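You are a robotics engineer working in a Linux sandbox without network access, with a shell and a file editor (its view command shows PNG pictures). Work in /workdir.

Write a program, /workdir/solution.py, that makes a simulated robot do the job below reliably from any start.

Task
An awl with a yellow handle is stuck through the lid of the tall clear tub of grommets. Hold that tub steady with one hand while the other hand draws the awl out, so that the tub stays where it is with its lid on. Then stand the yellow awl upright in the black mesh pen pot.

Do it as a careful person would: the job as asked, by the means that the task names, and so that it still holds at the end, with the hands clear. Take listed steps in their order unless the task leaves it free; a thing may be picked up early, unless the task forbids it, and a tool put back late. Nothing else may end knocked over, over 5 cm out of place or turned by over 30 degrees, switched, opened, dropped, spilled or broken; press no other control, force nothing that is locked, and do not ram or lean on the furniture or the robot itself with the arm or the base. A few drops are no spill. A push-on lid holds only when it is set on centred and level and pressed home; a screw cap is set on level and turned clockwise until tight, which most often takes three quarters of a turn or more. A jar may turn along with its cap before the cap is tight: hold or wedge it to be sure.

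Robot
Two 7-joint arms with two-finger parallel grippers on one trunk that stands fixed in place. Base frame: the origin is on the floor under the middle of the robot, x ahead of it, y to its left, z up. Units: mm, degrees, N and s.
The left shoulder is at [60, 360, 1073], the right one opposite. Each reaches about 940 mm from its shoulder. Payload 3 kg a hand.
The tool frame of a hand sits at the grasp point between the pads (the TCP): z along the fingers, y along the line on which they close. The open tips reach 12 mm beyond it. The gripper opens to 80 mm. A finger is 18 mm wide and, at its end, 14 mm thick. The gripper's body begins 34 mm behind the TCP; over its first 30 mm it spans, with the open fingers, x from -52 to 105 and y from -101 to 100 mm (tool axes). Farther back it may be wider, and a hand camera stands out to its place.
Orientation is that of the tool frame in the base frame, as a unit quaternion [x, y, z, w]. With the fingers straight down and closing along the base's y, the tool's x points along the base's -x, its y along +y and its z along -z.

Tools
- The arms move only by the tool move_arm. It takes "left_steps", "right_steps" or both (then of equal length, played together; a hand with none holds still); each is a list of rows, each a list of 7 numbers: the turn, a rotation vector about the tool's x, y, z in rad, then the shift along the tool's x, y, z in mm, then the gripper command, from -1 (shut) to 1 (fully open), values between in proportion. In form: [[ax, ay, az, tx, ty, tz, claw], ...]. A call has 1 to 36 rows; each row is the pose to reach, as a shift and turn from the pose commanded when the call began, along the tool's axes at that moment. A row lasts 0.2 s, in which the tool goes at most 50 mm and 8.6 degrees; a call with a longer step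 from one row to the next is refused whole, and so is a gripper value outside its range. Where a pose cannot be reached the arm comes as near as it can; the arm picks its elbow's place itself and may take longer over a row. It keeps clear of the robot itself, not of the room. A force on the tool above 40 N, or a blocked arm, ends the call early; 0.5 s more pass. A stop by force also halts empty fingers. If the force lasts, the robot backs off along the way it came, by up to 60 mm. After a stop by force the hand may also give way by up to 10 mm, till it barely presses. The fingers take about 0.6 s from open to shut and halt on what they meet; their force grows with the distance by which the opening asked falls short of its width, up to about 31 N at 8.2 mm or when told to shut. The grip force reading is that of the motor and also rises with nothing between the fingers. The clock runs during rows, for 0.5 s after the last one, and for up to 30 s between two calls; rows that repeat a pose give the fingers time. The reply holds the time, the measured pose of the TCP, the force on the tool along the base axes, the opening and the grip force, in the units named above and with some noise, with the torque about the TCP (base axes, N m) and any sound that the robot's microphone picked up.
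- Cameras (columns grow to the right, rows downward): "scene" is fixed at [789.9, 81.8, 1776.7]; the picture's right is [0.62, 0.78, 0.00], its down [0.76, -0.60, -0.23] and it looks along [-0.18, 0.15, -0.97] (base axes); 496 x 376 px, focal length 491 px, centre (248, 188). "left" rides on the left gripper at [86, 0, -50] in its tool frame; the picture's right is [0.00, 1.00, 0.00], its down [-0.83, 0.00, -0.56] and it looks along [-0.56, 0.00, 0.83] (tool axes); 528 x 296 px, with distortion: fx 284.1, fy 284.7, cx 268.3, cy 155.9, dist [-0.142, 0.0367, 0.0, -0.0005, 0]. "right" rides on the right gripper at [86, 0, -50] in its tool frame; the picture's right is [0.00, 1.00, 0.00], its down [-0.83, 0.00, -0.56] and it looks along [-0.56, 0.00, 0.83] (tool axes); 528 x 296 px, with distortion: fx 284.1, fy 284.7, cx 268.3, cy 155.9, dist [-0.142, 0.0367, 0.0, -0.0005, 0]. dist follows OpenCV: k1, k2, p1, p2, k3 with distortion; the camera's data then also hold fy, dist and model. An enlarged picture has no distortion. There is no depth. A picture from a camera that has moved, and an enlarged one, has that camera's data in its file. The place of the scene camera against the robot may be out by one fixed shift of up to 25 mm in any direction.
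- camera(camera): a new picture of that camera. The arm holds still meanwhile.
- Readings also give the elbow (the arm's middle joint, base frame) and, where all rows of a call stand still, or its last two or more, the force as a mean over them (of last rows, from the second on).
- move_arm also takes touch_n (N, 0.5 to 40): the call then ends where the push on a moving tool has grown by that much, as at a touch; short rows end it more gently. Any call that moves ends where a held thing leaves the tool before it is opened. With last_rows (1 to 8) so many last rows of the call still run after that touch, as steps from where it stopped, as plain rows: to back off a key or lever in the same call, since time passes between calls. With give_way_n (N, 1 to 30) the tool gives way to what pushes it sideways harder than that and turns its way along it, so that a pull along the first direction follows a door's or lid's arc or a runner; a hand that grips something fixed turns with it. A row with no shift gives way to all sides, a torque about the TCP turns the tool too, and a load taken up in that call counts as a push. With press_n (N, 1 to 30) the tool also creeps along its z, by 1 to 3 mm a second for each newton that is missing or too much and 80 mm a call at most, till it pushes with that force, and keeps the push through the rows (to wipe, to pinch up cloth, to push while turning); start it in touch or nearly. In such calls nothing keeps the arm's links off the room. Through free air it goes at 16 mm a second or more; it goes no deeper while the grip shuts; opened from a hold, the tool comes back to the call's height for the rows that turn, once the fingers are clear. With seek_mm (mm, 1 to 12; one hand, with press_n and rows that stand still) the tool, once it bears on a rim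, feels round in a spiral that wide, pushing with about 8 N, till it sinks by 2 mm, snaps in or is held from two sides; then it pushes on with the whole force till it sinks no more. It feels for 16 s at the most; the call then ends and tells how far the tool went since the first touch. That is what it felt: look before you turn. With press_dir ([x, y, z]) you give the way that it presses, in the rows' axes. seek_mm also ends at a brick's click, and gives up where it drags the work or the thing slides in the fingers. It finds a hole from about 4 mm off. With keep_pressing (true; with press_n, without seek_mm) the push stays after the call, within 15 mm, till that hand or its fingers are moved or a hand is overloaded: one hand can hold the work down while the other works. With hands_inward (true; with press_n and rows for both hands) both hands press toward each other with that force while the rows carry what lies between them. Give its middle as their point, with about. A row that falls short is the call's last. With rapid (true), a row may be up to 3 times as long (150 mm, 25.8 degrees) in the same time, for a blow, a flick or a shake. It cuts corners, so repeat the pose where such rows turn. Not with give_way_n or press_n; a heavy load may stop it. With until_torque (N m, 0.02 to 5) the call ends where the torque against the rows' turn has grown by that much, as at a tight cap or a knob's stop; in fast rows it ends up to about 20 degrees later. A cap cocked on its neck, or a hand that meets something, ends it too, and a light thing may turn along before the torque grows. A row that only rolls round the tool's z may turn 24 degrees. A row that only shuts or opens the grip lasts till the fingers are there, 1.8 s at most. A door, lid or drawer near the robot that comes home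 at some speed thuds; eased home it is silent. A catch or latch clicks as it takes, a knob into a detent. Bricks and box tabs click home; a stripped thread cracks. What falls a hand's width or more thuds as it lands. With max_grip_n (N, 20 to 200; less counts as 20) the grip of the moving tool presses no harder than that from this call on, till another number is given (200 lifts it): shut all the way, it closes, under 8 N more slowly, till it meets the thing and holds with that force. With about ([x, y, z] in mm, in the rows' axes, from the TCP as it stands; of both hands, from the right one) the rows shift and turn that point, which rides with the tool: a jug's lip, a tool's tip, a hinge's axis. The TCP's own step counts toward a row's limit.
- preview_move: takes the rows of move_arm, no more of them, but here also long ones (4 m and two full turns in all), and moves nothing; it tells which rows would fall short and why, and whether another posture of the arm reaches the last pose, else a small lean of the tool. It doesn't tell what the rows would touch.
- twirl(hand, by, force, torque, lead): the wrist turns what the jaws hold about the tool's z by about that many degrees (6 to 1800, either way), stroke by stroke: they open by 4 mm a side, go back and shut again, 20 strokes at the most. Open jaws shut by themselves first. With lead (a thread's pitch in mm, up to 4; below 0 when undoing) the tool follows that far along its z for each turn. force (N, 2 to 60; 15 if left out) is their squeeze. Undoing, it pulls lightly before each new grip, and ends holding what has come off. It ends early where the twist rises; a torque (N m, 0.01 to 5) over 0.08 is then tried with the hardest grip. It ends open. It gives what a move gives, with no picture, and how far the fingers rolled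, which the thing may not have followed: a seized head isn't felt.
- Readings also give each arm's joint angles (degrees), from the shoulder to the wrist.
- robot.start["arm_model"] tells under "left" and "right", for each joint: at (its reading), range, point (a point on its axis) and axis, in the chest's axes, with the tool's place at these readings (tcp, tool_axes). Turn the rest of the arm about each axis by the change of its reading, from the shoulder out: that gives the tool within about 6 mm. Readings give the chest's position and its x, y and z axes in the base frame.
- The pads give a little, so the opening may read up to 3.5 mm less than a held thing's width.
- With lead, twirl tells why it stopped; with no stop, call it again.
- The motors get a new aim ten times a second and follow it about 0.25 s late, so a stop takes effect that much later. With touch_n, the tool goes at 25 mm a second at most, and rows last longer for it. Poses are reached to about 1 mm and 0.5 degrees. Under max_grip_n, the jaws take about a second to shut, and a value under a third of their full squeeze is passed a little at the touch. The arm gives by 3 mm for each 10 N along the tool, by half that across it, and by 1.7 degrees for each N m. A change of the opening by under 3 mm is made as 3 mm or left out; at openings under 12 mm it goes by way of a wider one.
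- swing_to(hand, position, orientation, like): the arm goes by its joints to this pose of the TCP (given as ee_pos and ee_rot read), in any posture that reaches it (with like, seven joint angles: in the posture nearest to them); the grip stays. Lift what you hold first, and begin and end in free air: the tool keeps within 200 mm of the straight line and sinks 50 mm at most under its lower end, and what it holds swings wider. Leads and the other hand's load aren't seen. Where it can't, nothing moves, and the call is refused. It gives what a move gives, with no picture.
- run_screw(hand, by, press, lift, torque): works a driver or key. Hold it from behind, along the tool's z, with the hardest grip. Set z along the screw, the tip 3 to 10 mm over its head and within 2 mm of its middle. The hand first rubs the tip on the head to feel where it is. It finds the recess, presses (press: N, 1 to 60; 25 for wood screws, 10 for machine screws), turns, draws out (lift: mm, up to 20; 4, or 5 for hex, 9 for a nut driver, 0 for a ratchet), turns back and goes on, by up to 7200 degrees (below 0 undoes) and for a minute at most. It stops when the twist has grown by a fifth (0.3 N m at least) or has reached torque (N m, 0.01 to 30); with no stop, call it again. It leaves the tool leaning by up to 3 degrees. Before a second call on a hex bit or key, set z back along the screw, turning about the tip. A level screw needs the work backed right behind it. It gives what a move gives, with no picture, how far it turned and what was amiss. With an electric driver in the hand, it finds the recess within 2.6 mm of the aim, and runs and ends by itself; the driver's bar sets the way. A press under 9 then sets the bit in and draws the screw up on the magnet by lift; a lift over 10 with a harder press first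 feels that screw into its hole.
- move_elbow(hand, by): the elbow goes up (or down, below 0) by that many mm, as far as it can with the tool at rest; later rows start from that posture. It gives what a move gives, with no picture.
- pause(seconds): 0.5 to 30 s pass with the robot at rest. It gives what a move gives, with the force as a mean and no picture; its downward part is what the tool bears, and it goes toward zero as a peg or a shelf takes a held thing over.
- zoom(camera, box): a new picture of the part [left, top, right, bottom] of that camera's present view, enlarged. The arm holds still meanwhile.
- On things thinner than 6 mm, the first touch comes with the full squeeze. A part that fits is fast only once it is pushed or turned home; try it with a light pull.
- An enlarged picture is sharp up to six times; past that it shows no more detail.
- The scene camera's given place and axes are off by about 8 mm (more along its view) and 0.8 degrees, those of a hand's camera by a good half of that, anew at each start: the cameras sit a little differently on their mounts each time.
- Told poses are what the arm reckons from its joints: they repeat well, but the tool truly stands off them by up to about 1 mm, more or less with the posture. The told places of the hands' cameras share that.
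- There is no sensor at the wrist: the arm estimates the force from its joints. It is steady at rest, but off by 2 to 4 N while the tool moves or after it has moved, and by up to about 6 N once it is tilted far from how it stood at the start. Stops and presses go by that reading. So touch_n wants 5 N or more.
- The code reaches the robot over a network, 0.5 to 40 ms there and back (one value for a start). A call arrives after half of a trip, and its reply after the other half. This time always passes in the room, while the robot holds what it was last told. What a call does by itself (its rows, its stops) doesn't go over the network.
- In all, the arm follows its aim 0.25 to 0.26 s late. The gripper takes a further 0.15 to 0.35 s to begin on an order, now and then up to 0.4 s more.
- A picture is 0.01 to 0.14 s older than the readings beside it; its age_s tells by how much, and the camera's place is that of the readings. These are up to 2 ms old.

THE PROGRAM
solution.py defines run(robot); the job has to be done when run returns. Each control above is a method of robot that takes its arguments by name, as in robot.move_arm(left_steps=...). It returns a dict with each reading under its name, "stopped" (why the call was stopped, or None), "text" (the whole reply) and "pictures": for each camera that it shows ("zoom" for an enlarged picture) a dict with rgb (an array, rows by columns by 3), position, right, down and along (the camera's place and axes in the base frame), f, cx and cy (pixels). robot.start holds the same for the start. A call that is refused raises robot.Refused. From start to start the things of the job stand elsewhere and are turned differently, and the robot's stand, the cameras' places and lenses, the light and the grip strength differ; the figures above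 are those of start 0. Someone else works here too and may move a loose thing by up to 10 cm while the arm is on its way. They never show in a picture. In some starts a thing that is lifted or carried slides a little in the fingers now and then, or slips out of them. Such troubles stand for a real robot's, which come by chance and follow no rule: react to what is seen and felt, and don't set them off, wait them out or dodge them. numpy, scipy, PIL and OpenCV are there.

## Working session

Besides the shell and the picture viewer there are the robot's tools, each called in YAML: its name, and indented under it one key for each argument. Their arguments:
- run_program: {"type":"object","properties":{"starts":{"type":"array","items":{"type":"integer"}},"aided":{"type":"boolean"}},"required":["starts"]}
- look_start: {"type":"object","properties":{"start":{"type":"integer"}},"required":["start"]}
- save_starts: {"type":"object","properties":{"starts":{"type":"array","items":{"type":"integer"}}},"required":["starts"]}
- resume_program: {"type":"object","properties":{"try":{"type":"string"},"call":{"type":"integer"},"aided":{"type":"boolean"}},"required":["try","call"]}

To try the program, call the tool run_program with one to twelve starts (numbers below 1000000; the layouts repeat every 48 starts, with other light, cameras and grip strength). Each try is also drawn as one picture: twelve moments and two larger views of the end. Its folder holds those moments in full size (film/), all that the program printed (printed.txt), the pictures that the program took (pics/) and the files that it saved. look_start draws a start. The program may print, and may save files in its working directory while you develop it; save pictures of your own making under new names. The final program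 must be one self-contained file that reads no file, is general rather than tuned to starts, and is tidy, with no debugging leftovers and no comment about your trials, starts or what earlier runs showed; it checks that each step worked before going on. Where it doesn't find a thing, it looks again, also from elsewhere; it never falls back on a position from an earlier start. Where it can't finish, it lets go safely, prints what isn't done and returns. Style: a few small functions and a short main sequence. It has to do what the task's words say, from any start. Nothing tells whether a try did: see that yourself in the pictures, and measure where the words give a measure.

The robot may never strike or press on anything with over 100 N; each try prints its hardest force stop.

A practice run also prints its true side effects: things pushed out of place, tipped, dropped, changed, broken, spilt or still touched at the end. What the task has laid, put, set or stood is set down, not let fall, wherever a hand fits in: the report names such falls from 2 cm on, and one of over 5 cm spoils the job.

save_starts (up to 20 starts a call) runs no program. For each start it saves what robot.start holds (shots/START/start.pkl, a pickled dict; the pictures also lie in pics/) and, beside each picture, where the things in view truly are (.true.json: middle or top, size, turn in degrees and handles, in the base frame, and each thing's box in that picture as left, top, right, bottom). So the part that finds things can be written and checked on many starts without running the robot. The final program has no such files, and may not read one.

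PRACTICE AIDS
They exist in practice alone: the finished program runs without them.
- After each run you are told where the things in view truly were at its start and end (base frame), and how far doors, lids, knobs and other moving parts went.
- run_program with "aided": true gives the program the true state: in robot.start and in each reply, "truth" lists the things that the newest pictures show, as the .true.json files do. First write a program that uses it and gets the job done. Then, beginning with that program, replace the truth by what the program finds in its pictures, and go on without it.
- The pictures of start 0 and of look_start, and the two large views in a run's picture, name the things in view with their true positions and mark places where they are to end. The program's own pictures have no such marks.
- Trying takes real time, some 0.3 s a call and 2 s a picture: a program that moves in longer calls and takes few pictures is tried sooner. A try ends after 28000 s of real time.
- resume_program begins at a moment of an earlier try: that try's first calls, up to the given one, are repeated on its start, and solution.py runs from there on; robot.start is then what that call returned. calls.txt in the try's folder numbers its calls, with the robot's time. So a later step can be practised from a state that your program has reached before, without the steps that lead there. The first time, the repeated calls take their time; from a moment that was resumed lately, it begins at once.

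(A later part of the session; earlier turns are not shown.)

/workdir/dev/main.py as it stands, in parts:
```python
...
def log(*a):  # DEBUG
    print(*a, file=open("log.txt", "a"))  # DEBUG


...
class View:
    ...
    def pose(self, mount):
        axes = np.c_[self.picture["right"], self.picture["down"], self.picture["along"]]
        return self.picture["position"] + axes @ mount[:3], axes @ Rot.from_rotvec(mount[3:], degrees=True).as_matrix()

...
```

```bash
cd /workdir && cat > dev/lg.sh <<'EOF'
#!/bin/bash
# usage: lg.sh run start
sed 's/array//g; s/\.0\b//g; s/the force on the tool changed by as much as was asked.*/touch/; s/; the commanded pose.*//; s/  */ /g; s/\[ /[/g' /workdir/runs/$1_start$2/log.txt | cut -c1-175
EOF
chmod +x dev/lg.sh; dev/lg.sh 026 14 | head -75; echo ======; dev/lg.sh 026 21 | head -28
```

```text
find tub 620 [599. -213. 759.8] 1.36
find pen pot 620 [523. 9. 759.8] 0.48
plan left [-110. 72. -45.] 31 [60. 0. 0.] 53
find awl 12 [597. -214. 759.8] 0.95
find awl 12 [597.5 -214. 759.8] 0.95
find awl 12 [597. -214. 759.8] 0.95
trace before hold t 62 gap 80 F [0.7, 0.1, 0.5] (([-43.2, -0.6, 241. ]), [599, -215, 819], 2) [[600, -215, 812], [522, 6, 809]]
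slide left [0.1 0. 7.5] [0.3, -0.5, -0.9] 50.1 stopped in row 8 (left hand): touch
hold [1.2 -0.4 1.1] [-1.2, 0.8, 16.3] 42.6 8.3
find awl 12 [601.5 -215. 759.8] 1.04
trace held t 71.7 gap 80 F [0.9, -0.2, -0.1] (([-42.6, -3.8, 241.3]), [601, -217, 819], 2) [[600, -218, 812], [522, 6, 809]]
slide right [-0.2 0.3 7.6] [-0.5, 0.8, 0.2] 27.6 stopped in row 17 (right hand): touch
take [0.1 0. -0.4] Load(hand='right', slant=np.float64(0), tip=([5.00000000e-02, 8.66025404e-02, 1.14575789e+02]))
trace pinched t 87 gap 10.8 F [-0.2, 0.1, 1.8] (([2. , -0.2, 58.4]), [601, -217, 820], 2) [[600, -218, 812], [522, 6, 809]]
slide right [0.3 -0.1 0.4] [0.8, -0.5, -0.5] 0 stopped in row 19 (right hand): the held thing left the tool
SETBACK 91.3 the right hand did not get through stopped in row 19 (right hand): the held thing left the tool
slide left [-1.7 -0.9 -6.8] [0.4, 1, -3] 49.7 None
find pen pot 620 [523. 7. 759.8] 0.46
find awl 40 [512. -3. 759.8] 0.2
find tub 120 [500.5 -236. 759.8] 0.42
fallen [358.40591453 -82.83843791 765.32421105] 166 0.49 0.25 middle [305. -69. 765.]
pick right [346. -45. 0.] 18
slide right [-0. -0.6 7.6] [-0.9, -0.1, 1] 28.1 stopped in row 16 (right hand): touch
take [-0.7 0.1 -0.1] Load(hand='right', slant=np.float64(-45), tip=([6.60412956e+01, 3.20166212e-02, 8.00077703e+01]))
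trace pinched t 162.3 gap 11.3 F [-1.3, 0.4, 2.5] (([27.3, -1.3, 39.1]), [305, -71, 767], 91) [[600, -219, 812], [522, 6, 809]]
trace lifted t 166.2 gap 11.3 F [-1.2, -0.5, -0.1] (([27.6, -0.7, 38.5]), [306, -71, 898], 91) [[600, -219, 812], [522, 6, 809]]
stand [345. -34. 0.] 42
find pen pot 130 [522. 8. 759.8] 0.36
trace lookout t 170.3 gap 9.4 F [-0.1, -0.9, 0.2] (([25.8, -0.1, 41.5]), [496, 14, 1024], 60) [[600, -219, 812], [522, 6, 809]]
find pen pot 12 [522.5 7.5 759.8] 0.52
trace entry t 171.8 gap 9.4 F [-2.8, -0.3, 1.4] (([24.9, 0.3, 41.8]), [538, 3, 921], 82) [[600, -219, 812], [522, 6, 809]]
slide right [-7.6 2.3 45. ] [-1.2, -1.1, 0.4] 9.7 stopped in row 13 (right hand): touch
SETBACK 177 the right hand did not get through stopped in row 13 (right hand): touch
find pen pot 620 [523. 7. 759.8] 0.44
stand [0. -34. 0.] 64
find pen pot 130 [522. 8. 759.8] 0.38
trace lookout t 203.8 gap 9.4 F [0, -0.3, -1.5] (([37.8, -0.2, 19.3]), [488, 7, 1048], 95) [[600, -219, 812], [522, 6, 809]]
find pen pot 12 [521.5 7.5 759.8] 0.52
trace entry t 205.4 gap 9.4 F [-2, 0.1, 1.4] (([36.4, -0.8, 23.3]), [540, 6, 943], 113) [[600, -219, 812], [522, 6, 809]]
SETBACK 216.3 the right hand did not meet the floor of the pot None
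SETBACK 225.1 the right arm was stopped stopped (right hand): the held thing left the tool
find pen pot 620 [503. 9. 759.8] 0.49
find awl 40 [501.5 -27.5 759.8] 0.19
find tub 120 [528.5 -120. 759.8] 0.44
fallen [528.40591453 -94.16156209 765.32421105] 194 0.5 0.27 middle [475. -108. 765.]
SETBACK 256.9 the awl lies where it cannot be taken up None
find pen pot 620 [503. 9. 759.8] 0.5
find awl 40 [509. -27.5 759.8] 0.19
find tub 120 [532.5 -120. 759.8] 0.43
fallen [528.40591453 -95.16156209 765.32421105] 194 0.53 0.26 middle [475. -109. 765.]
SETBACK 284.6 the awl lies where it cannot be taken up None
find pen pot 620 [503. 9. 759.8] 0.49
find awl 40 [523.5 13.5 759.8] 0.19
find tub 120 [492.5 -236. 759.8] 0.4
fallen [527.40591453 -95.16156209 765.32421105] 194 0.47 0.27 middle [474. -109. 765.]
SETBACK 310.7 the awl lies where it cannot be taken up None
======
find tub 620 [649. -259. 761.7] 1.29
find pen pot 620 [541. -97. 761.7] 0.5
plan left [-105. 72. -45.] 29 [60. 0. 0.] 70
find awl 12 [648.5 -260. 761.7] 0.81
find awl 12 [648. -260.5 761.7] 0.84
find awl 12 [648.5 -260.5 761.7] 0.77
trace before hold t 57.4 gap 80.1 F [-0.6, 0.4, -1] (([-44.1, -1.9, 243.3]), [649, -261, 819], 2) [[650, -261, 812], [539, -96, 809]]
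slide left [-0.2 -0.5 5.9] [-0.2, 0.1, 1.4] 50.1 stopped in row 10 (left hand): touch
hold [0.8 -1. -0.3] [-0.8, 1.6, 16] 42 7.5
find awl 12 [652.5 -263. 761.7] 0.83
trace held t 67.4 gap 80.1 F [-0.8, 0.5, -1.1] (([-42.3, -4.8, 243.5]), [651, -264, 819], 2) [[650, -263, 812], [539, -96, 809]]
slide right [0.3 -0.6 6.6] [-0.7, 1.8, 1.8] 28.3 stopped in row 18 (right hand): touch
take [-0.3 -0.3 -1.3] Load(hand='right', slant=np.float64(0), tip=([-4.09807621e-01, -1.09807621e-01, 1.13673146e+02]))
trace pinched t 84 gap 10.6 F [-3.6, 1.2, 2.7] (([0.4, 1.1, 59.4]), [651, -263, 820], 2) [[650, -263, 812], [539, -96, 809]]
trace lifted t 88.4 gap 9.5 F [0.4, 0.4, 0.3] (([1.8, 3.4, 62.3]), [649, -263, 968], 6) [[650, -263, 812], [539, -96, 809]]
slide left [-3.1 -0.4 -7.4] [0.3, 0.5, -0.3] 50.4 None
stand [90. -11. 0.] 63
find pen pot 130 [540. -96. 761.7] 0.44
trace lookout t 104 gap 9.5 F [-1.2, 0.4, 0.6] (([2.3, 3. , 61.9]), [538, -131, 1000], 9) [[649, -264, 812], [539, -96, 809]]
find pen pot 12 [539.5 -95. 761.7] 0.57
trace entry t 105.2 gap 9.5 F [0.6, 1.4, 0.6] (([1.9, 3.1, 61.8]), [538, -50, 965], 16) [[649, -264, 812], [539, -96, 809]]
slide right [0.4 16. 82.9] [-0.6, 1, 0] 0 stopped in row 7 (right hand): the held thing left the tool
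SETBACK 108.5 the right hand did not get through stopped in row 7 (right hand): the held thing left the tool
find pen pot 620 [541. -97. 761.7] 0.52
find awl 40 [533.5 -71. 761.7] 0.27
find tub 120 [565.5 -318. 761.7] 0.42
fallen [510.60487053 -11.95128101 767.22685393] 86 0.49 0.22 middle [514. 43. 767.]
SETBACK 141.9 the awl lies where it cannot be taken up None
```

```bash
cd /workdir; wc dev/main.py; sed -n 1,420p dev/main.py
```

```text
  630  3864 30968 dev/main.py
"""Hold the tub of grommets, draw the awl out of its lid and stand the awl in the pen pot."""
import contextlib
import itertools
from collections import namedtuple

import cv2
import numpy as np
from scipy.optimize import least_squares
from scipy.spatial.distance import cdist
from scipy.spatial.transform import Rotation as Rot

UP = np.array([0.0, 0.0, 1.0])
SIDE = {"left": 1, "right": -1}
OTHER = {"left": "right", "right": "left"}

# Sizes in mm; heights count from the table.
TABLE_GUESS = 760
LID_TOP, LID_RADIUS = 106, 49
POT_TOP, POT_RADIUS, POT_FLOOR = 98, 40, 5
AWL_LENGTH, AWL_TIP = 111, 4
HANDLE_LENGTH, HANDLE_WIDTH = 40, 11
LIFT = 150
LEAN = 11
TRUNK = [0, 0, 2000, 170]

# How things look: (colour, height, inner radius, outer radius, weight) of level rings on one axis.
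Look = namedtuple("Look", "name least rings")
HANDLE = Look("awl", 0.5, [("yellow", height, 0, 4, 0.625) for height in (117, 105, 92, 80)] + [("yellow", 110, 12, 20, -1.5)])
TUB = Look("tub", 0.6, HANDLE.rings + [("grey", 20, 0, 32, 0.3)])
POT = Look("pen pot", 0.28, [("grey", 5, 0, 37, 0.6), ("grey", 5, 42, 50, -0.6), ("grey", 97, 37, 40, 1),
                            ("grey", 97, 42, 45, -0.5), ("grey", 97, 32, 35, -0.5)])
CLUTTER = Look("clutter", 0.4, [("black", 0, 0, 60, 1)])

# Viewpoints of the left hand (x, y, azimuth, tilt); the right hand mirrors them.
VIEWPOINTS = [(620, 280, -65, -5), (600, 220, 35, -30), (450, 250, 0, 0)]
PARKING = (380, 560, 32, 0)
VIEW_HEIGHT, LOOKOUT_HEIGHT = 370, 300
ROUNDS = 7


def log(*a):  # DEBUG
    print(*a, file=open("log.txt", "a"))  # DEBUG


class Setback(Exception):
    """A step did not work out, so the hands withdraw and the table is looked over again."""


def heading(azimuth):
    return np.array([np.cos(np.radians(azimuth)), np.sin(np.radians(azimuth)), 0.0])


def tool(angles):
    """Fingers down, tilted toward an azimuth (the camera trails on the other side), then rolled: (azimuth, tilt, roll)."""
    return Rot.from_euler("ZYZ", np.array(angles) * [1, -1, 1] + [0, 180, 0], degrees=True)


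# ---------------------------------------------------------------- seeing

class View:
    """A hand camera's picture, with the camera's mounting error taken out."""

    def __init__(self, picture, hand, mount):
        self.picture, self.hand = picture, hand
        self.position, self.axes = self.pose(mount)
        red, green, blue = cv2.split(picture["rgb"].astype(np.float32))
        shade = np.log(green + 10)
        self.colours = {
            "yellow": np.clip((green - blue) / (green + blue + 20), 0, 1) * np.clip((red - green) / (0.15 * green + 1), 0, 1),
            "grey": np.clip(1 - (red - blue) / (0.7 * max(np.percentile(red - blue, 80), 20)), 0, 1),
            "black": red < 0.4 * np.percentile(red, 80),
            "pattern": shade - cv2.GaussianBlur(shade, (0, 0), 10)}

    def pose(self, mount):
        axes = np.c_[self.picture["right"], self.picture["down"], self.picture["along"]]
        return self.picture["position"] + axes @ mount[:3], axes @ Rot.from_rotvec(mount[3:], degrees=True).as_matrix()

    def plan(self, colour, points):
        """The colour seen at a grid of points; NaN outside the picture and behind the fingers."""
        c, ray = self.picture, (points - self.position) @ self.axes
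        x, y = (ray[..., i] / np.maximum(ray[..., 2], 1e-3) for i in (0, 1))
        r2, (k1, k2, p1, p2, k3) = x * x + y * y, c["dist"]
        gain = 1 + r2 * (k1 + r2 * (k2 + r2 * k3))
        u = c["cx"] - 0.5 + c["f"] * (x * gain + 2 * p1 * x * y + p2 * (r2 + 2 * x * x))
        v = c["cy"] - 0.5 + c["fy"] * (y * gain + 2 * p2 * x * y + p1 * (r2 + 2 * y * y))
        u[(r2 > 2) | (y > 0.28)] = -9
        return cv2.remap(np.float32(self.colours[colour]), np.float32(u), np.float32(v), cv2.INTER_LINEAR, borderValue=np.nan)


def grid(centre, half_x, half_y, step):
    x, y = np.meshgrid(np.arange(-half_x, half_x, step), np.arange(-half_y, half_y, step), indexing="ij")
    return centre + np.dstack([x, y, 0 * x])


def calibrate(views):
    """The cameras' mounting errors and the table's height that make the cloth's pattern agree in all views."""
    table, maps, matches = grid(np.array([650.0, 0, TABLE_GUESS]), 300, 550, 2), [], []
    for view in views:
        pattern = view.plan("pattern", table)
        maps.append((view, np.uint8(np.clip(128 + 100 * np.nan_to_num(pattern), 0, 255)),
                     cv2.erode(np.uint8(np.isfinite(pattern)), np.ones((25, 25)))))
    for (a, map_a, seen_a), (b, map_b, seen_b) in itertools.combinations(maps, 2):
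        spots = cv2.goodFeaturesToTrack(map_a, 150, 0.1, 12, mask=seen_a & seen_b)
        if spots is not None:
            twins, found, error = cv2.calcOpticalFlowPyrLK(map_a, map_b, spots, None, winSize=(21, 21), maxLevel=2)
            good = (found[:, 0] == 1) & (error[:, 0] < 20)
            matches.append([(v, (table[0, 0] + 2 * np.c_[p[good, 0, ::-1], np.zeros(good.sum())] - v.position) @ v.axes)
                            for v, p in ((a, spots), (b, twins))])

    def on_table(x, view, rays):
        position, axes = view.pose(x[:6] if view.hand == "left" else x[6:12])
        rays = rays @ axes.T
        return (position[:2] + rays[:, :2] * (TABLE_GUESS + x[12] - position[2]) / rays[:, 2:]).ravel()

    def misfit(x):
        return np.concatenate([on_table(x, *a) - on_table(x, *b) for a, b in matches] + [x / (([3] * 3 + [0.3] * 3) * 2 + [20])])

    x = least_squares(misfit, least_squares(misfit, np.zeros(13), loss="soft_l1").x, loss="cauchy", f_scale=1.5).x
    return {"left": x[:6], "right": x[6:12]}, TABLE_GUESS + x[12]


def likeness(views, look, places):
    """How much the views look as if the thing stood at each place of the grid."""
    step, total, count = places[1, 0, 0] - places[0, 0, 0], 0, 0
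    for view in views:
        score, seen = 0, True
        for colour, height, inner, outer, weight in look.rings:
            span = step * np.arange(-(outer // step) - 1, outer // step + 2)
            radius = np.hypot(span[:, None], span)
            ring = np.clip((outer - radius) / step + 0.5, 0, 1) * (np.clip((radius - inner) / step + 0.5, 0, 1) if inner else 1)
            plan = view.plan(colour, places + height * UP)
            share, value = (cv2.filter2D(m, -1, ring / ring.sum()) for m in (np.float32(np.isfinite(plan)), np.nan_to_num(plan)))
            score, seen = score + weight * value / np.maximum(share, 0.1), seen & (share > 0.75)
        total, count = total + seen * score, count + seen
    return total / (count + 0.5)


def find(views, look, near, within):
    """The point on the table under the thing, no farther than `within` from `near`; None if it is not there."""
    places = grid(near, within + 55, within + 55, 0.5 if within < 50 else 2)
    score = likeness(views, look, places) * (np.linalg.norm(places - near, axis=2) <= within)
    log("find", look.name, within, places.reshape(-1, 3)[score.argmax()].round(1), round(score.max(), 2))  # DEBUG
    return places.reshape(-1, 3)[score.argmax()] if score.max() > look.least else None


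def locate(views, look, near, within):
    place = find(views, look, near, within)
    if place is None:
        raise Setback(f"the {look.name} is not to be seen where it was looked for")
    return place


def gained(views, earlier, colour, points):
    """How much more of the colour the views show at these points than the earlier ones did."""
    now, then = (np.ma.masked_invalid([view.plan(colour, points) for view in group]).mean(0) for group in (views, earlier))
    return (now - then).filled(0)


def find_fallen(views, earlier, middle):
    """The end of the handle and the needle's azimuth, if the awl has come to lie on the table."""
    places = grid(middle + HANDLE_WIDTH / 2 * UP, 400, 700, 2)
    blob = cv2.GaussianBlur(gained(views, earlier, "yellow", places), (0, 0), 4)
    centres, fits = grid(places.reshape(-1, 3)[blob.argmax()], 10, 10, 1).reshape(-1, 1, 3), []
    for azimuth in range(0, 360, 2):
        ends, along = centres - HANDLE_LENGTH / 2 * heading(azimuth), np.outer(np.arange(1, 100, 2), heading(azimuth))
        handle = gained(views, earlier, "yellow", ends + along[:HANDLE_LENGTH // 2]).mean(1)
        needle = gained(views, earlier, "pattern", ends + along[HANDLE_LENGTH // 2:] - 2 * UP).mean(1)
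        best = (handle + 0.3 * needle).argmax()
        fits.append((handle[best] + 0.3 * needle[best], azimuth, ends[best, 0]))
    score, azimuth, end = max(fits)
    log("fallen", end, azimuth, round(score, 2), round(blob.max(), 2), "middle", (end + 55.5 * heading(azimuth)).round())  # DEBUG
    if score < 0.35:
        raise Setback("the awl is not to be seen")
    return end, azimuth


# ---------------------------------------------------------------- planning

def lattice(xs, ys, zs):
    """A box as a cluster of small balls (x, y, z, radius)."""
    spans = (np.linspace(low + 3, high - 3, 2 + int((high - low) / 16)) for low, high in (xs, ys, zs))
    return [(*point, 5) for point in itertools.product(*spans)]


HAND = np.array(lattice((-20, 20), (-101, 101), (-110, -34)) + lattice((-52, -30), (-15, 15), (-82, -46))
                + lattice((-9, 9), (-35, 35), (-34, 12))
                + [(91, y, -67, 16) for y in (-8, 8)] + [(x, 0, -92, 14) for x in (35, 50, 65)]
                + [(0, 0, z, 48) for z in (-140, -170, -200, -250)] + [(-45, y, -130, 26) for y in (-45, 45)])
Scene = namedtuple("Scene", "tub pot clutter")
Load = namedtuple("Load", "hand slant tip")
Route = namedtuple("Route", "hand points angles joints margin balls")


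class Arm:
    """An arm's kinematics, for many postures at once."""

    def __init__(self, start, hand):
        model, chest = start["arm_model"][hand], np.array(start["chest position"])
        self.hand, self.zero, (self.low, self.high) = hand, np.array(model["at"]), np.array(model["range"]).T
        self.points, self.axes = model["point"] + chest, np.array(model["axis"])
        self.tcp, self.rotation = model["tcp"] + chest, Rot.from_matrix(np.array(model["tool_axes"]).T)

    def forward(self, joints):
        turn, shift, points, axes = Rot.identity(len(joints)), 0, [], []
        for point, axis, angle in zip(self.points, self.axes, (joints - self.zero).T):
            points.append(turn.apply(point) + shift)
            axes.append(turn.apply(axis))
            turn = turn * Rot.from_rotvec(np.outer(angle, axis), degrees=True)
            shift = points[-1] - turn.apply(point)
        return turn.apply(self.tcp) + shift, turn * self.rotation, np.stack(points, 1), np.stack(axes, 1)

    def inverse(self, positions, rotations, joints):
        """Joint angles near the given ones, and how many degrees they keep from the joints' limits."""
        for _ in range(30):
            tcp, rotation, points, axes = self.forward(joints)
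            error = np.c_[(positions - tcp) / 300, (rotations * rotation.inv()).as_rotvec()]
            jacobian = np.dstack([np.cross(axes, tcp[:, None] - points) / 300, axes])
            damped = jacobian.transpose(0, 2, 1) @ jacobian + 1e-3 * np.eye(6)
            step = np.degrees(jacobian @ np.linalg.solve(damped, error[..., None]))[..., 0]
            joints = joints + step / np.maximum(1, abs(step).max(1, keepdims=True) / 25)
            joints[:, 6] = (joints[:, 6] - self.low[6] + 16) % 360 + self.low[6] - 16
            joints = np.clip(joints, self.low - 16, self.high + 16)
        room = np.minimum(joints - self.low, self.high - joints) - [0, 0, 0, 22, 0, 0, 0]
        return joints, np.where(np.linalg.norm(error, axis=1) < 0.005, room.min(1), -99)

    def balls(self, joints):
        """Hand and forearm as balls (x, y, z, radius)."""
        tcp, rotation, points, axes = self.forward(joints[None])
        forearm = np.linspace(points[0, 4] - 35 * SIDE[self.hand] * axes[0, 5], points[0, 3], 7)
        return np.vstack([np.c_[tcp + rotation[0].apply(HAND[:, :3]), HAND[:, 3]], np.c_[forearm, np.full(7, 68)]])

    def routes(self, options, posts, table):
        """The reachable ones among lists of (point, angles), with their margins to joint limits and standing things."""
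        wrists, options = zip(*itertools.product((0, 130, -130), options))
        points, angles = np.array(options, float).transpose(2, 0, 1, 3)
        away = points[:, 0] - self.points[0]
        joints = np.array([[0, 30, 0, 100, wrist, 60, 0] for wrist in wrists], float)
        joints[:, 0] = np.degrees(np.arctan2(away[:, 1], away[:, 0])) * self.axes[0, 2]
        postures, room = [], 99
        for i in range(points.shape[1]):
            joints, left = self.inverse(points[:, i], tool(angles[:, i]), joints)
            postures.append(joints)
            room = np.minimum(room, left)
        routes = []
        for i in np.flatnonzero(room > 3):
            joints = np.array(postures)[:, i]
            balls = [self.balls(posture) for posture in joints]
            margin = min(2 * room[i], 90 - abs(joints[0, 2]), gap_to_posts(np.vstack(balls), posts), (balls[0][-7:, 2] - 68 - table).min())
            routes.append(Route(self.hand, points[i], angles[i], joints, margin, balls))
        return [route for route in routes if route.margin > 5]


def gap_to_posts(balls, posts):
    """The least distance from the balls to upright cylinders (x, y, top, radius)."""
    beside = np.maximum(cdist(balls[:, :2], posts[:, :2]) - posts[:, 3], 0)
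    return (np.hypot(beside, np.maximum(balls[:, 2:3] - posts[:, 2], 0)) - balls[:, 3:]).min()


def gap_between(a, b):
    return (cdist(a[:, :3], b[:, :3]) - a[:, 3:] - b[:, 3]).min()


def post(foot, height, radius):
    return [[*(foot + height * UP), radius]]


def from_above(end, way_in, foot, azimuth, tilt):
    """Last pose first: the end of a reach, its beginning, and a lookout from which the camera sees the place."""
    lookout = foot + LOOKOUT_HEIGHT * UP - (45 + 1.5 * tilt) * heading(azimuth)
    return [(end, (azimuth, tilt, 0)), (end - LIFT * way_in, (azimuth, tilt, 0)), (lookout, (azimuth, tilt / 3, 0))]


def hold_options(tub):
    """Ways to clasp the tub's top edge: the hand is rolled, one finger on the lid, the other on the wall."""
    for azimuth, roll in itertools.product(range(-110, 111, 5), (45, -45, 135, -135)):
        ahead, low_side = heading(azimuth), -np.sign(np.tan(np.radians(roll))) * heading(azimuth + 90)
        end = tub + (LID_TOP + 1) * UP - 44 * ahead + 9 * low_side
        yield [(end + up * UP - back * ahead, (azimuth, 72, roll)) for up, back in ((-8, 0), (0, 45), (120, 45), (200, 155))]


def draw_options(tub):
    for azimuth, tilt in itertools.product(range(0, 360, 15), (0, -15, 15, -30, 30, -45, 45)):
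        yield from_above(tub + (LID_TOP + 13) * UP, -UP, tub, azimuth, tilt)


def pick_options(end, azimuth):
    """Ways to take the lying awl by the end of its handle, with the fingers slanting toward the needle."""
    for tilt in (-45, -30, -15):
        grasp = end + 7 * heading(azimuth) + 10 * UP
        yield [(grasp + height * UP, (azimuth + 180, tilt, 0)) for height in (0, 130, LOOKOUT_HEIGHT - 50)]


def stand_options(pot, load):
    """Ways to set the tip on the pot's floor so that the handle leans just a little against the rim."""
    for azimuth, lean in itertools.product(range(0, 360, 15), (LEAN, -LEAN)):
        tilt, along = lean + load.slant, tool((azimuth, lean, 0)).apply(UP)
        at_rim = pot + POT_TOP * UP - np.sign(lean) * (POT_RADIUS - 11) * heading(azimuth)
        tip = at_rim - (POT_TOP - POT_FLOOR) * along / along[2]
        yield from_above(tip - tool((azimuth, tilt, 0)).apply(load.tip), along, pot, azimuth, tilt)


def obstacles(scene, *things):
    sizes = {"tub": (LID_TOP, LID_RADIUS), "pot": (POT_TOP, POT_RADIUS)}
    return np.vstack([scene.clutter] + [post(getattr(scene, thing), *sizes[thing]) for thing in things])


def stand_route(arm, joints, scene, load):
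    """A roomy way to the pot with the hand fairly upright and no wide swing from these joint angles."""
    routes = arm.routes(stand_options(scene.pot, load), obstacles(scene, "tub"), scene.pot[2])
    return max(routes, key=lambda r: min(r.margin, 20) - 0.3 * abs(r.angles[0, 1]) - 0.03 * abs(r.joints[-1] - joints).max(), default=None)


def load_of(hand, position, angles, tip, lying=False):
    """How the awl sits in a hand that takes it in this pose: its slant to the fingers and its tip in tool axes."""
    return Load(hand, -90 - angles[1] if lying else angles[1], tool(angles).inv().apply(tip - position))


def keep_apart(arm, parked, hold, draw):
    """Whether the holder can come in under the waiting drawer, and the drawer then come down beside it."""
    way_in = [arm.balls(joints) for joints in np.linspace(parked, hold.joints[-1], 6)]
    return (gap_between(hold.balls[0], draw.balls[0]) > 5 and gap_between(hold.balls[0], draw.balls[1]) > 20
            and all(gap_between(balls, draw.balls[-1]) > 25 for balls in hold.balls + way_in))


def plan_draw(arms, parked, scene):
    """Which hand holds the tub, and how, and how the other one takes the awl."""
    posts, table, plans = obstacles(scene, "pot"), scene.tub[2], []
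    for holder, drawer in OTHER.items():
        draws = arms[drawer].routes(draw_options(scene.tub), posts, table)
        loads = {d.angles[0, 1]: load_of(drawer, d.points[0], d.angles[0], scene.tub + AWL_TIP * UP) for d in draws}
        stands = {tilt: stand_route(arms[drawer], parked[drawer], scene, load) for tilt, load in loads.items()}
        for hold, draw in itertools.product(arms[holder].routes(hold_options(scene.tub), posts, table), draws):
            azimuth, tilt, _ = draw.angles[0]
            if stands[tilt] and abs(heading(hold.angles[0, 0]) @ heading(azimuth)) > 0.4:
                margin = min(hold.margin, draw.margin)
                plans.append((min(margin, 25) + 0.03 * margin - 0.4 * abs(tilt), hold, draw))
    for _, hold, draw in sorted(plans, key=lambda plan: -plan[0]):
        if keep_apart(arms[hold.hand], parked[hold.hand], hold, draw):
            return hold, draw
    raise Setback("the tub and the pot cannot be reached together")


def plan_pick(arms, parked, scene, end, azimuth):
    """How to take up the lying awl with a hand that can also stand it in the pot."""
    plans, tip = [], end + AWL_LENGTH * heading(azimuth)
    for hand, arm in arms.items():
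        for pick in arm.routes(pick_options(end, azimuth), obstacles(scene, "tub", "pot"), scene.pot[2]):
            if stand_route(arm, parked[hand], scene, load_of(hand, pick.points[0], pick.angles[0], tip, lying=True)):
                plans.append((min(pick.margin, 20) + 0.03 * pick.margin + 0.3 * abs(pick.angles[0, 1]), pick))
    if not plans:
        raise Setback("the awl lies where it cannot be taken up")
    return max(plans, key=lambda plan: plan[0])[1]


# ---------------------------------------------------------------- moving

class Rig:
    """The robot, with its last readings and what it has learnt and done so far."""

    def __init__(self, robot):
        self.robot, self.now = robot, robot.start
        self.arms = {hand: Arm(robot.start, hand) for hand in SIDE}
        self.mounts, self.table, self.first_views = {hand: np.zeros(6) for hand in SIDE}, TABLE_GUESS, None
        self.opening = {hand: 80 for hand in SIDE}
        self.reaches = []
        self.load, self.drawn_from = None, None

    def position(self, hand):
        return np.array(self.now[hand + "_ee_pos"], float)

    def joints(self, hand):
        return np.array(self.now[hand + "_joint angles"], float)

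    def gap(self, hand):
        return self.now[hand + "_finger_gap"]

    def rows(self, hand, shifts, **options):
        rows = [[0, 0, 0, *map(float, shift), self.opening[hand] / 40 - 1] for shift in shifts]
        self.now = self.robot.move_arm(**{hand + "_steps": rows}, **options)
        return not self.now["stopped"]

    def into_tool(self, hand, vector):
        return Rot.from_quat(self.now[hand + "_ee_rot"]).inv().apply(vector)

    def slide(self, hand, target, step=30, **options):
        """Go straight to the target; False if something stopped the hand."""
        shift = self.into_tool(hand, target - self.position(hand))
        count = int(min(np.linalg.norm(shift) / step + 1, 36))
        done = self.rows(hand, np.linspace(0 * shift, shift, count + 1)[1:], **options)
        if not done or np.linalg.norm(self.position(hand) - target) > 2: log("slide", hand, (self.position(hand) - target).round(1), self.now[hand + "_contact_force"], self.gap(hand), self.now["stopped"])  # DEBUG
        return done

    def go(self, hand, target, step=30, **options):
        if not self.slide(hand, target, step, **options) or np.linalg.norm(self.position(hand) - target) > 5:
            raise Setback(f"the {hand} hand did not get through")

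    def swing(self, hand, position, angles, joints):
        self.now = self.robot.swing_to(hand=hand, position=list(position), orientation=list(tool(angles).as_quat()), like=list(joints))
        if abs(joints - self.joints(hand)).max() > 15: print("swing", hand, np.round(joints), self.joints(hand), self.now["stopped"])  # DEBUG
        if self.now["stopped"]:
            raise Setback(f"the {hand} arm was stopped")

    def enter(self, route, index=-1):
        self.swing(route.hand, route.points[index], route.angles[index], route.joints[index])

    def jaws(self, hand, opening):
        self.opening[hand] = opening
        self.rows(hand, np.zeros((5, 3)))

    def touch(self, hand, target, what):
        """Feel the way to a surface that should lie a little short of the target."""
        if self.slide(hand, target, 1.5, touch_n=5):
            raise Setback(f"the {hand} hand did not meet {what}")

    def look(self, hand):
        return View(self.robot.camera(camera=hand)["pictures"][hand], hand, self.mounts[hand])

    def visit(self, hand, x, y, azimuth, tilt):
        position, angles = np.array([x, y * SIDE[hand], self.table + VIEW_HEIGHT]), (azimuth * SIDE[hand], tilt, 0)
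        joints, _ = self.arms[hand].inverse(position, tool([angles]), np.array([[15.0, 0, 0, 110, 0, 70, 0]]))
```

```bash
cd /workdir; sed -n 420,900p dev/main.py
```

```text
        joints, _ = self.arms[hand].inverse(position, tool([angles]), np.array([[15.0, 0, 0, 110, 0, 70, 0]]))
        self.swing(hand, position, angles, joints[0])

    def reach(self, hand, opening):
        """Note that the hand goes down among the things; the list returned takes the points of its way back."""
        self.reaches.append((hand, opening, []))
        return self.reaches[-1][2]

    def back_out(self):
        """The hand that went in last lets go of all but a carried awl and leaves the way it came."""
        hand, opening, way_back = self.reaches.pop()
        if not self.carries(hand):
            self.jaws(hand, opening)
        for point in reversed(way_back):
            self.slide(hand, point, 10)
        return hand

    def withdraw(self):
        hands = [self.back_out() for _ in list(self.reaches)]
        for hand in dict.fromkeys(hands[::-1] + list(SIDE)):
            if not self.carries(hand):
                self.visit(hand, *PARKING)

    def carries(self, hand):
        return self.load is not None and self.load.hand == hand and abs(self.gap(hand) - HANDLE_WIDTH) < 4

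    def check_load(self):
        if not self.carries(self.load.hand):
            raise Setback("the awl is not in the fingers")


# ---------------------------------------------------------------- the job

def trace(rig, hand, tag):  # DEBUG
    if "truth" in rig.robot.start:  # DEBUG
        T = {t["name"]: t for t in rig.robot.camera(camera=hand)["truth"]}  # DEBUG
        a = T.get("grommet awl")  # DEBUG
        log("trace", tag, "t", rig.now["t"], "gap", rig.gap(hand), "F", rig.now[hand + "_contact_force"], a and (rig.into_tool(hand, a["centre"] - rig.position(hand)).round(1), a["centre"], a["tilt"]), [T[k]["centre"] for k in ("tall tub", "pen pot") if k in T])  # DEBUG


def survey(rig, shift):
    """Look over the table with both hands, from viewpoints shifted forward by so much."""
    views = []
    for (x, *rest), hand in itertools.product(VIEWPOINTS, SIDE):
        rig.visit(hand, x + shift, *rest)
        views.append(rig.look(hand))
    if rig.first_views is None:
        rig.mounts, rig.table = calibrate(views)
        views = rig.first_views = [View(view.picture, view.hand, rig.mounts[view.hand]) for view in views]
    return views


def make_out(views, middle, tub):
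    pot, places = locate(views, POT, middle, 620), grid(middle, 400, 900, 15)
    places = places[likeness(views, CLUTTER, places) > CLUTTER.least]
    places = places[(places[:, 0] > min(tub[0], pot[0])) & (cdist(places, [tub, pot]).min(1) > 130)]
    return Scene(tub, pot, np.vstack([TRUNK] + [post(place, 170, 20) for place in places]))


def tub_shift(rig, scene, hand):
    return locate([rig.look(hand)], HANDLE, scene.tub, 12) - scene.tub


def hold_tub(rig, scene, hold, draw):
    """Clasp the tub's edge and press it down, guided by the camera of the hand that waits above."""
    hand = hold.hand
    rig.jaws(hand, 50)
    rig.enter(draw)
    rig.enter(hold)
    way_back = rig.reach(hand, 50)
    for point, step in ((hold.points[2], 30), (hold.points[1], 8)):
        way_back.append(rig.position(hand))
        rig.go(hand, point + tub_shift(rig, scene, draw.hand), step, touch_n=10 if step < 10 else 40)
    end = hold.points[0] + tub_shift(rig, scene, draw.hand)
    trace(rig, draw.hand, "before hold")  # DEBUG
    way_back += [rig.position(hand), end + 12 * UP]
    rig.go(hand, end + 8 * UP, 5, touch_n=10)
    rig.touch(hand, end - 8 * UP, "the lid")
    for rig.opening[hand] in (50, 40):
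        rig.rows(hand, np.zeros((8, 3)), press_n=16, press_dir=list(rig.into_tool(hand, -UP)), keep_pressing=True)
    log("hold", (rig.position(hand) - end).round(1), rig.now[hand + "_contact_force"], rig.gap(hand), rig.now[hand + "_gripper_force"])  # DEBUG
    if rig.now[hand + "_contact_force"][2] < 10 or abs(rig.position(hand) - end).max() > 6:
        raise Setback("the tub is not held")


def take_awl(rig, route, shift, tip, lying=False):
    """Come down until the fingertips rest beside the handle, grip it and lift it straight up."""
    hand, (end, above) = route.hand, route.points[:2] + shift
    rig.jaws(hand, 28)
    rig.enter(route, 1)
    rig.reach(hand, 28).append(above)
    rig.go(hand, above)
    rig.go(hand, end + 20 * UP, 8, touch_n=10)
    rig.touch(hand, end - 8 * UP, "the table" if lying else "the lid")
    rig.jaws(hand, 0)
    rig.load = load_of(hand, rig.position(hand), route.angles[0], tip + shift, lying)
    log("take", (rig.position(hand) - end).round(1), rig.load)  # DEBUG
    trace(rig, hand, "pinched")  # DEBUG
    rig.check_load()
    rig.go(hand, above, 8)
    rig.reaches.pop()
    trace(rig, hand, "lifted")  # DEBUG


def draw_awl(rig, scene):
    rig.withdraw()
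    hold, draw = plan_draw(rig.arms, {hand: rig.joints(hand) for hand in SIDE}, scene)
    log("plan", hold.hand, hold.angles[0], int(hold.margin), draw.angles[0], int(draw.margin))  # DEBUG
    hold_tub(rig, scene, hold, draw)
    shift = tub_shift(rig, scene, draw.hand)
    trace(rig, draw.hand, "held")  # DEBUG
    rig.drawn_from = scene.tub + shift
    take_awl(rig, draw, shift, scene.tub + AWL_TIP * UP)
    rig.withdraw()


def pick_up_awl(rig, scene, end, azimuth):
    rig.withdraw()
    pick = plan_pick(rig.arms, {hand: rig.joints(hand) for hand in SIDE}, scene, end, azimuth)
    log("pick", pick.hand, pick.angles[0], int(pick.margin))  # DEBUG
    rig.enter(pick)
    take_awl(rig, pick, np.zeros(3), end + AWL_LENGTH * heading(azimuth), lying=True)
    rig.go(pick.hand, pick.points[2], 15)


def come_over_pot(rig, scene):
    """Bring the awl to a lookout over the pot, and follow the pot if it stands elsewhere by now."""
    hand = rig.load.hand
    for _ in range(3):
        rig.check_load()
        route = stand_route(rig.arms[hand], rig.joints(hand), scene, rig.load)
        if route is None:
            raise Setback("the pot is out of reach")
        log("stand", route.angles[0], int(route.margin))  # DEBUG
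        rig.enter(route)
        view = rig.look(hand)
        pot = locate([view], POT, scene.pot, 130)
        if np.linalg.norm(pot - scene.pot) < 10:
            return route, scene.pot, view
        scene = scene._replace(pot=pot)
    raise Setback("the pot does not stay in one place")


def stand_awl(rig, scene):
    route, pot, view = come_over_pot(rig, scene)
    hand = route.hand
    trace(rig, hand, "lookout")  # DEBUG
    rig.enter(route, 1)
    end, entry = route.points[:2] + locate([view, rig.look(hand)], POT, pot, 12) - pot
    trace(rig, hand, "entry")  # DEBUG
    way_back = rig.reach(hand, 26)
    way_back.append(entry)
    rig.go(hand, entry)
    rig.go(hand, end + 0.12 * (entry - end), 8, touch_n=8)
    rig.touch(hand, end - 0.06 * (entry - end), "the floor of the pot")
    log("down", (rig.position(hand) - end).round(1))  # DEBUG
    trace(rig, hand, "down")  # DEBUG
    rig.check_load()
    rig.load = None
    rig.jaws(hand, 16)
    way_back.append(rig.position(hand) + 40 * UP)
    rig.back_out()
    trace(rig, hand, "stood")  # DEBUG


def work_round(rig, number):
    """Look over the table and do what is still to be done; True once the awl is seen to stand in the pot."""
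    if number:
        rig.withdraw()
    views, middle = survey(rig, 30 * (number % 3)), np.array([600.0, 0, rig.table])
    if rig.drawn_from is None:
        scene = make_out(views, middle, locate(views, TUB, middle, 620))
        draw_awl(rig, scene)
    else:
        scene = make_out(views, middle, rig.drawn_from)
        if any(map(rig.carries, SIDE)):
            rig.withdraw()
        elif find(views, HANDLE, scene.pot, POT_RADIUS) is not None:
            return True
        elif (tub := find(views, TUB, scene.tub, 120)) is not None:
            draw_awl(rig, scene._replace(tub=tub))
        else:
            pick_up_awl(rig, scene, *find_fallen(views, rig.first_views, middle))
    stand_awl(rig, scene)
    return False


def give_up(rig):
    """Lower an awl that is still in the fingers until it touches, let go, and take both hands away."""
    rig.withdraw()
    for hand in filter(rig.carries, SIDE):
        rig.visit(hand, *VIEWPOINTS[0])
        rig.reach(hand, 28).append(rig.position(hand))
        rig.slide(hand, rig.position(hand) - VIEW_HEIGHT * UP, 11, touch_n=6)
        rig.load = None
        rig.withdraw()


def run(robot):
    rig = Rig(robot)
    for number in range(ROUNDS):
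        try:
            if work_round(rig, number):
                print("Done: the awl stands in the pen pot.")
                return
        except (Setback, robot.Refused) as setback:
            print(f"Looking again, because {setback}.")
            log("SETBACK", rig.now["t"], setback, rig.now["stopped"])  # DEBUG
    with contextlib.suppress(Setback, robot.Refused):
        give_up(rig)
    print("Not done: the awl", "is not drawn out and" if rig.drawn_from is None else "", "is not seen to stand in the pen pot.")
```

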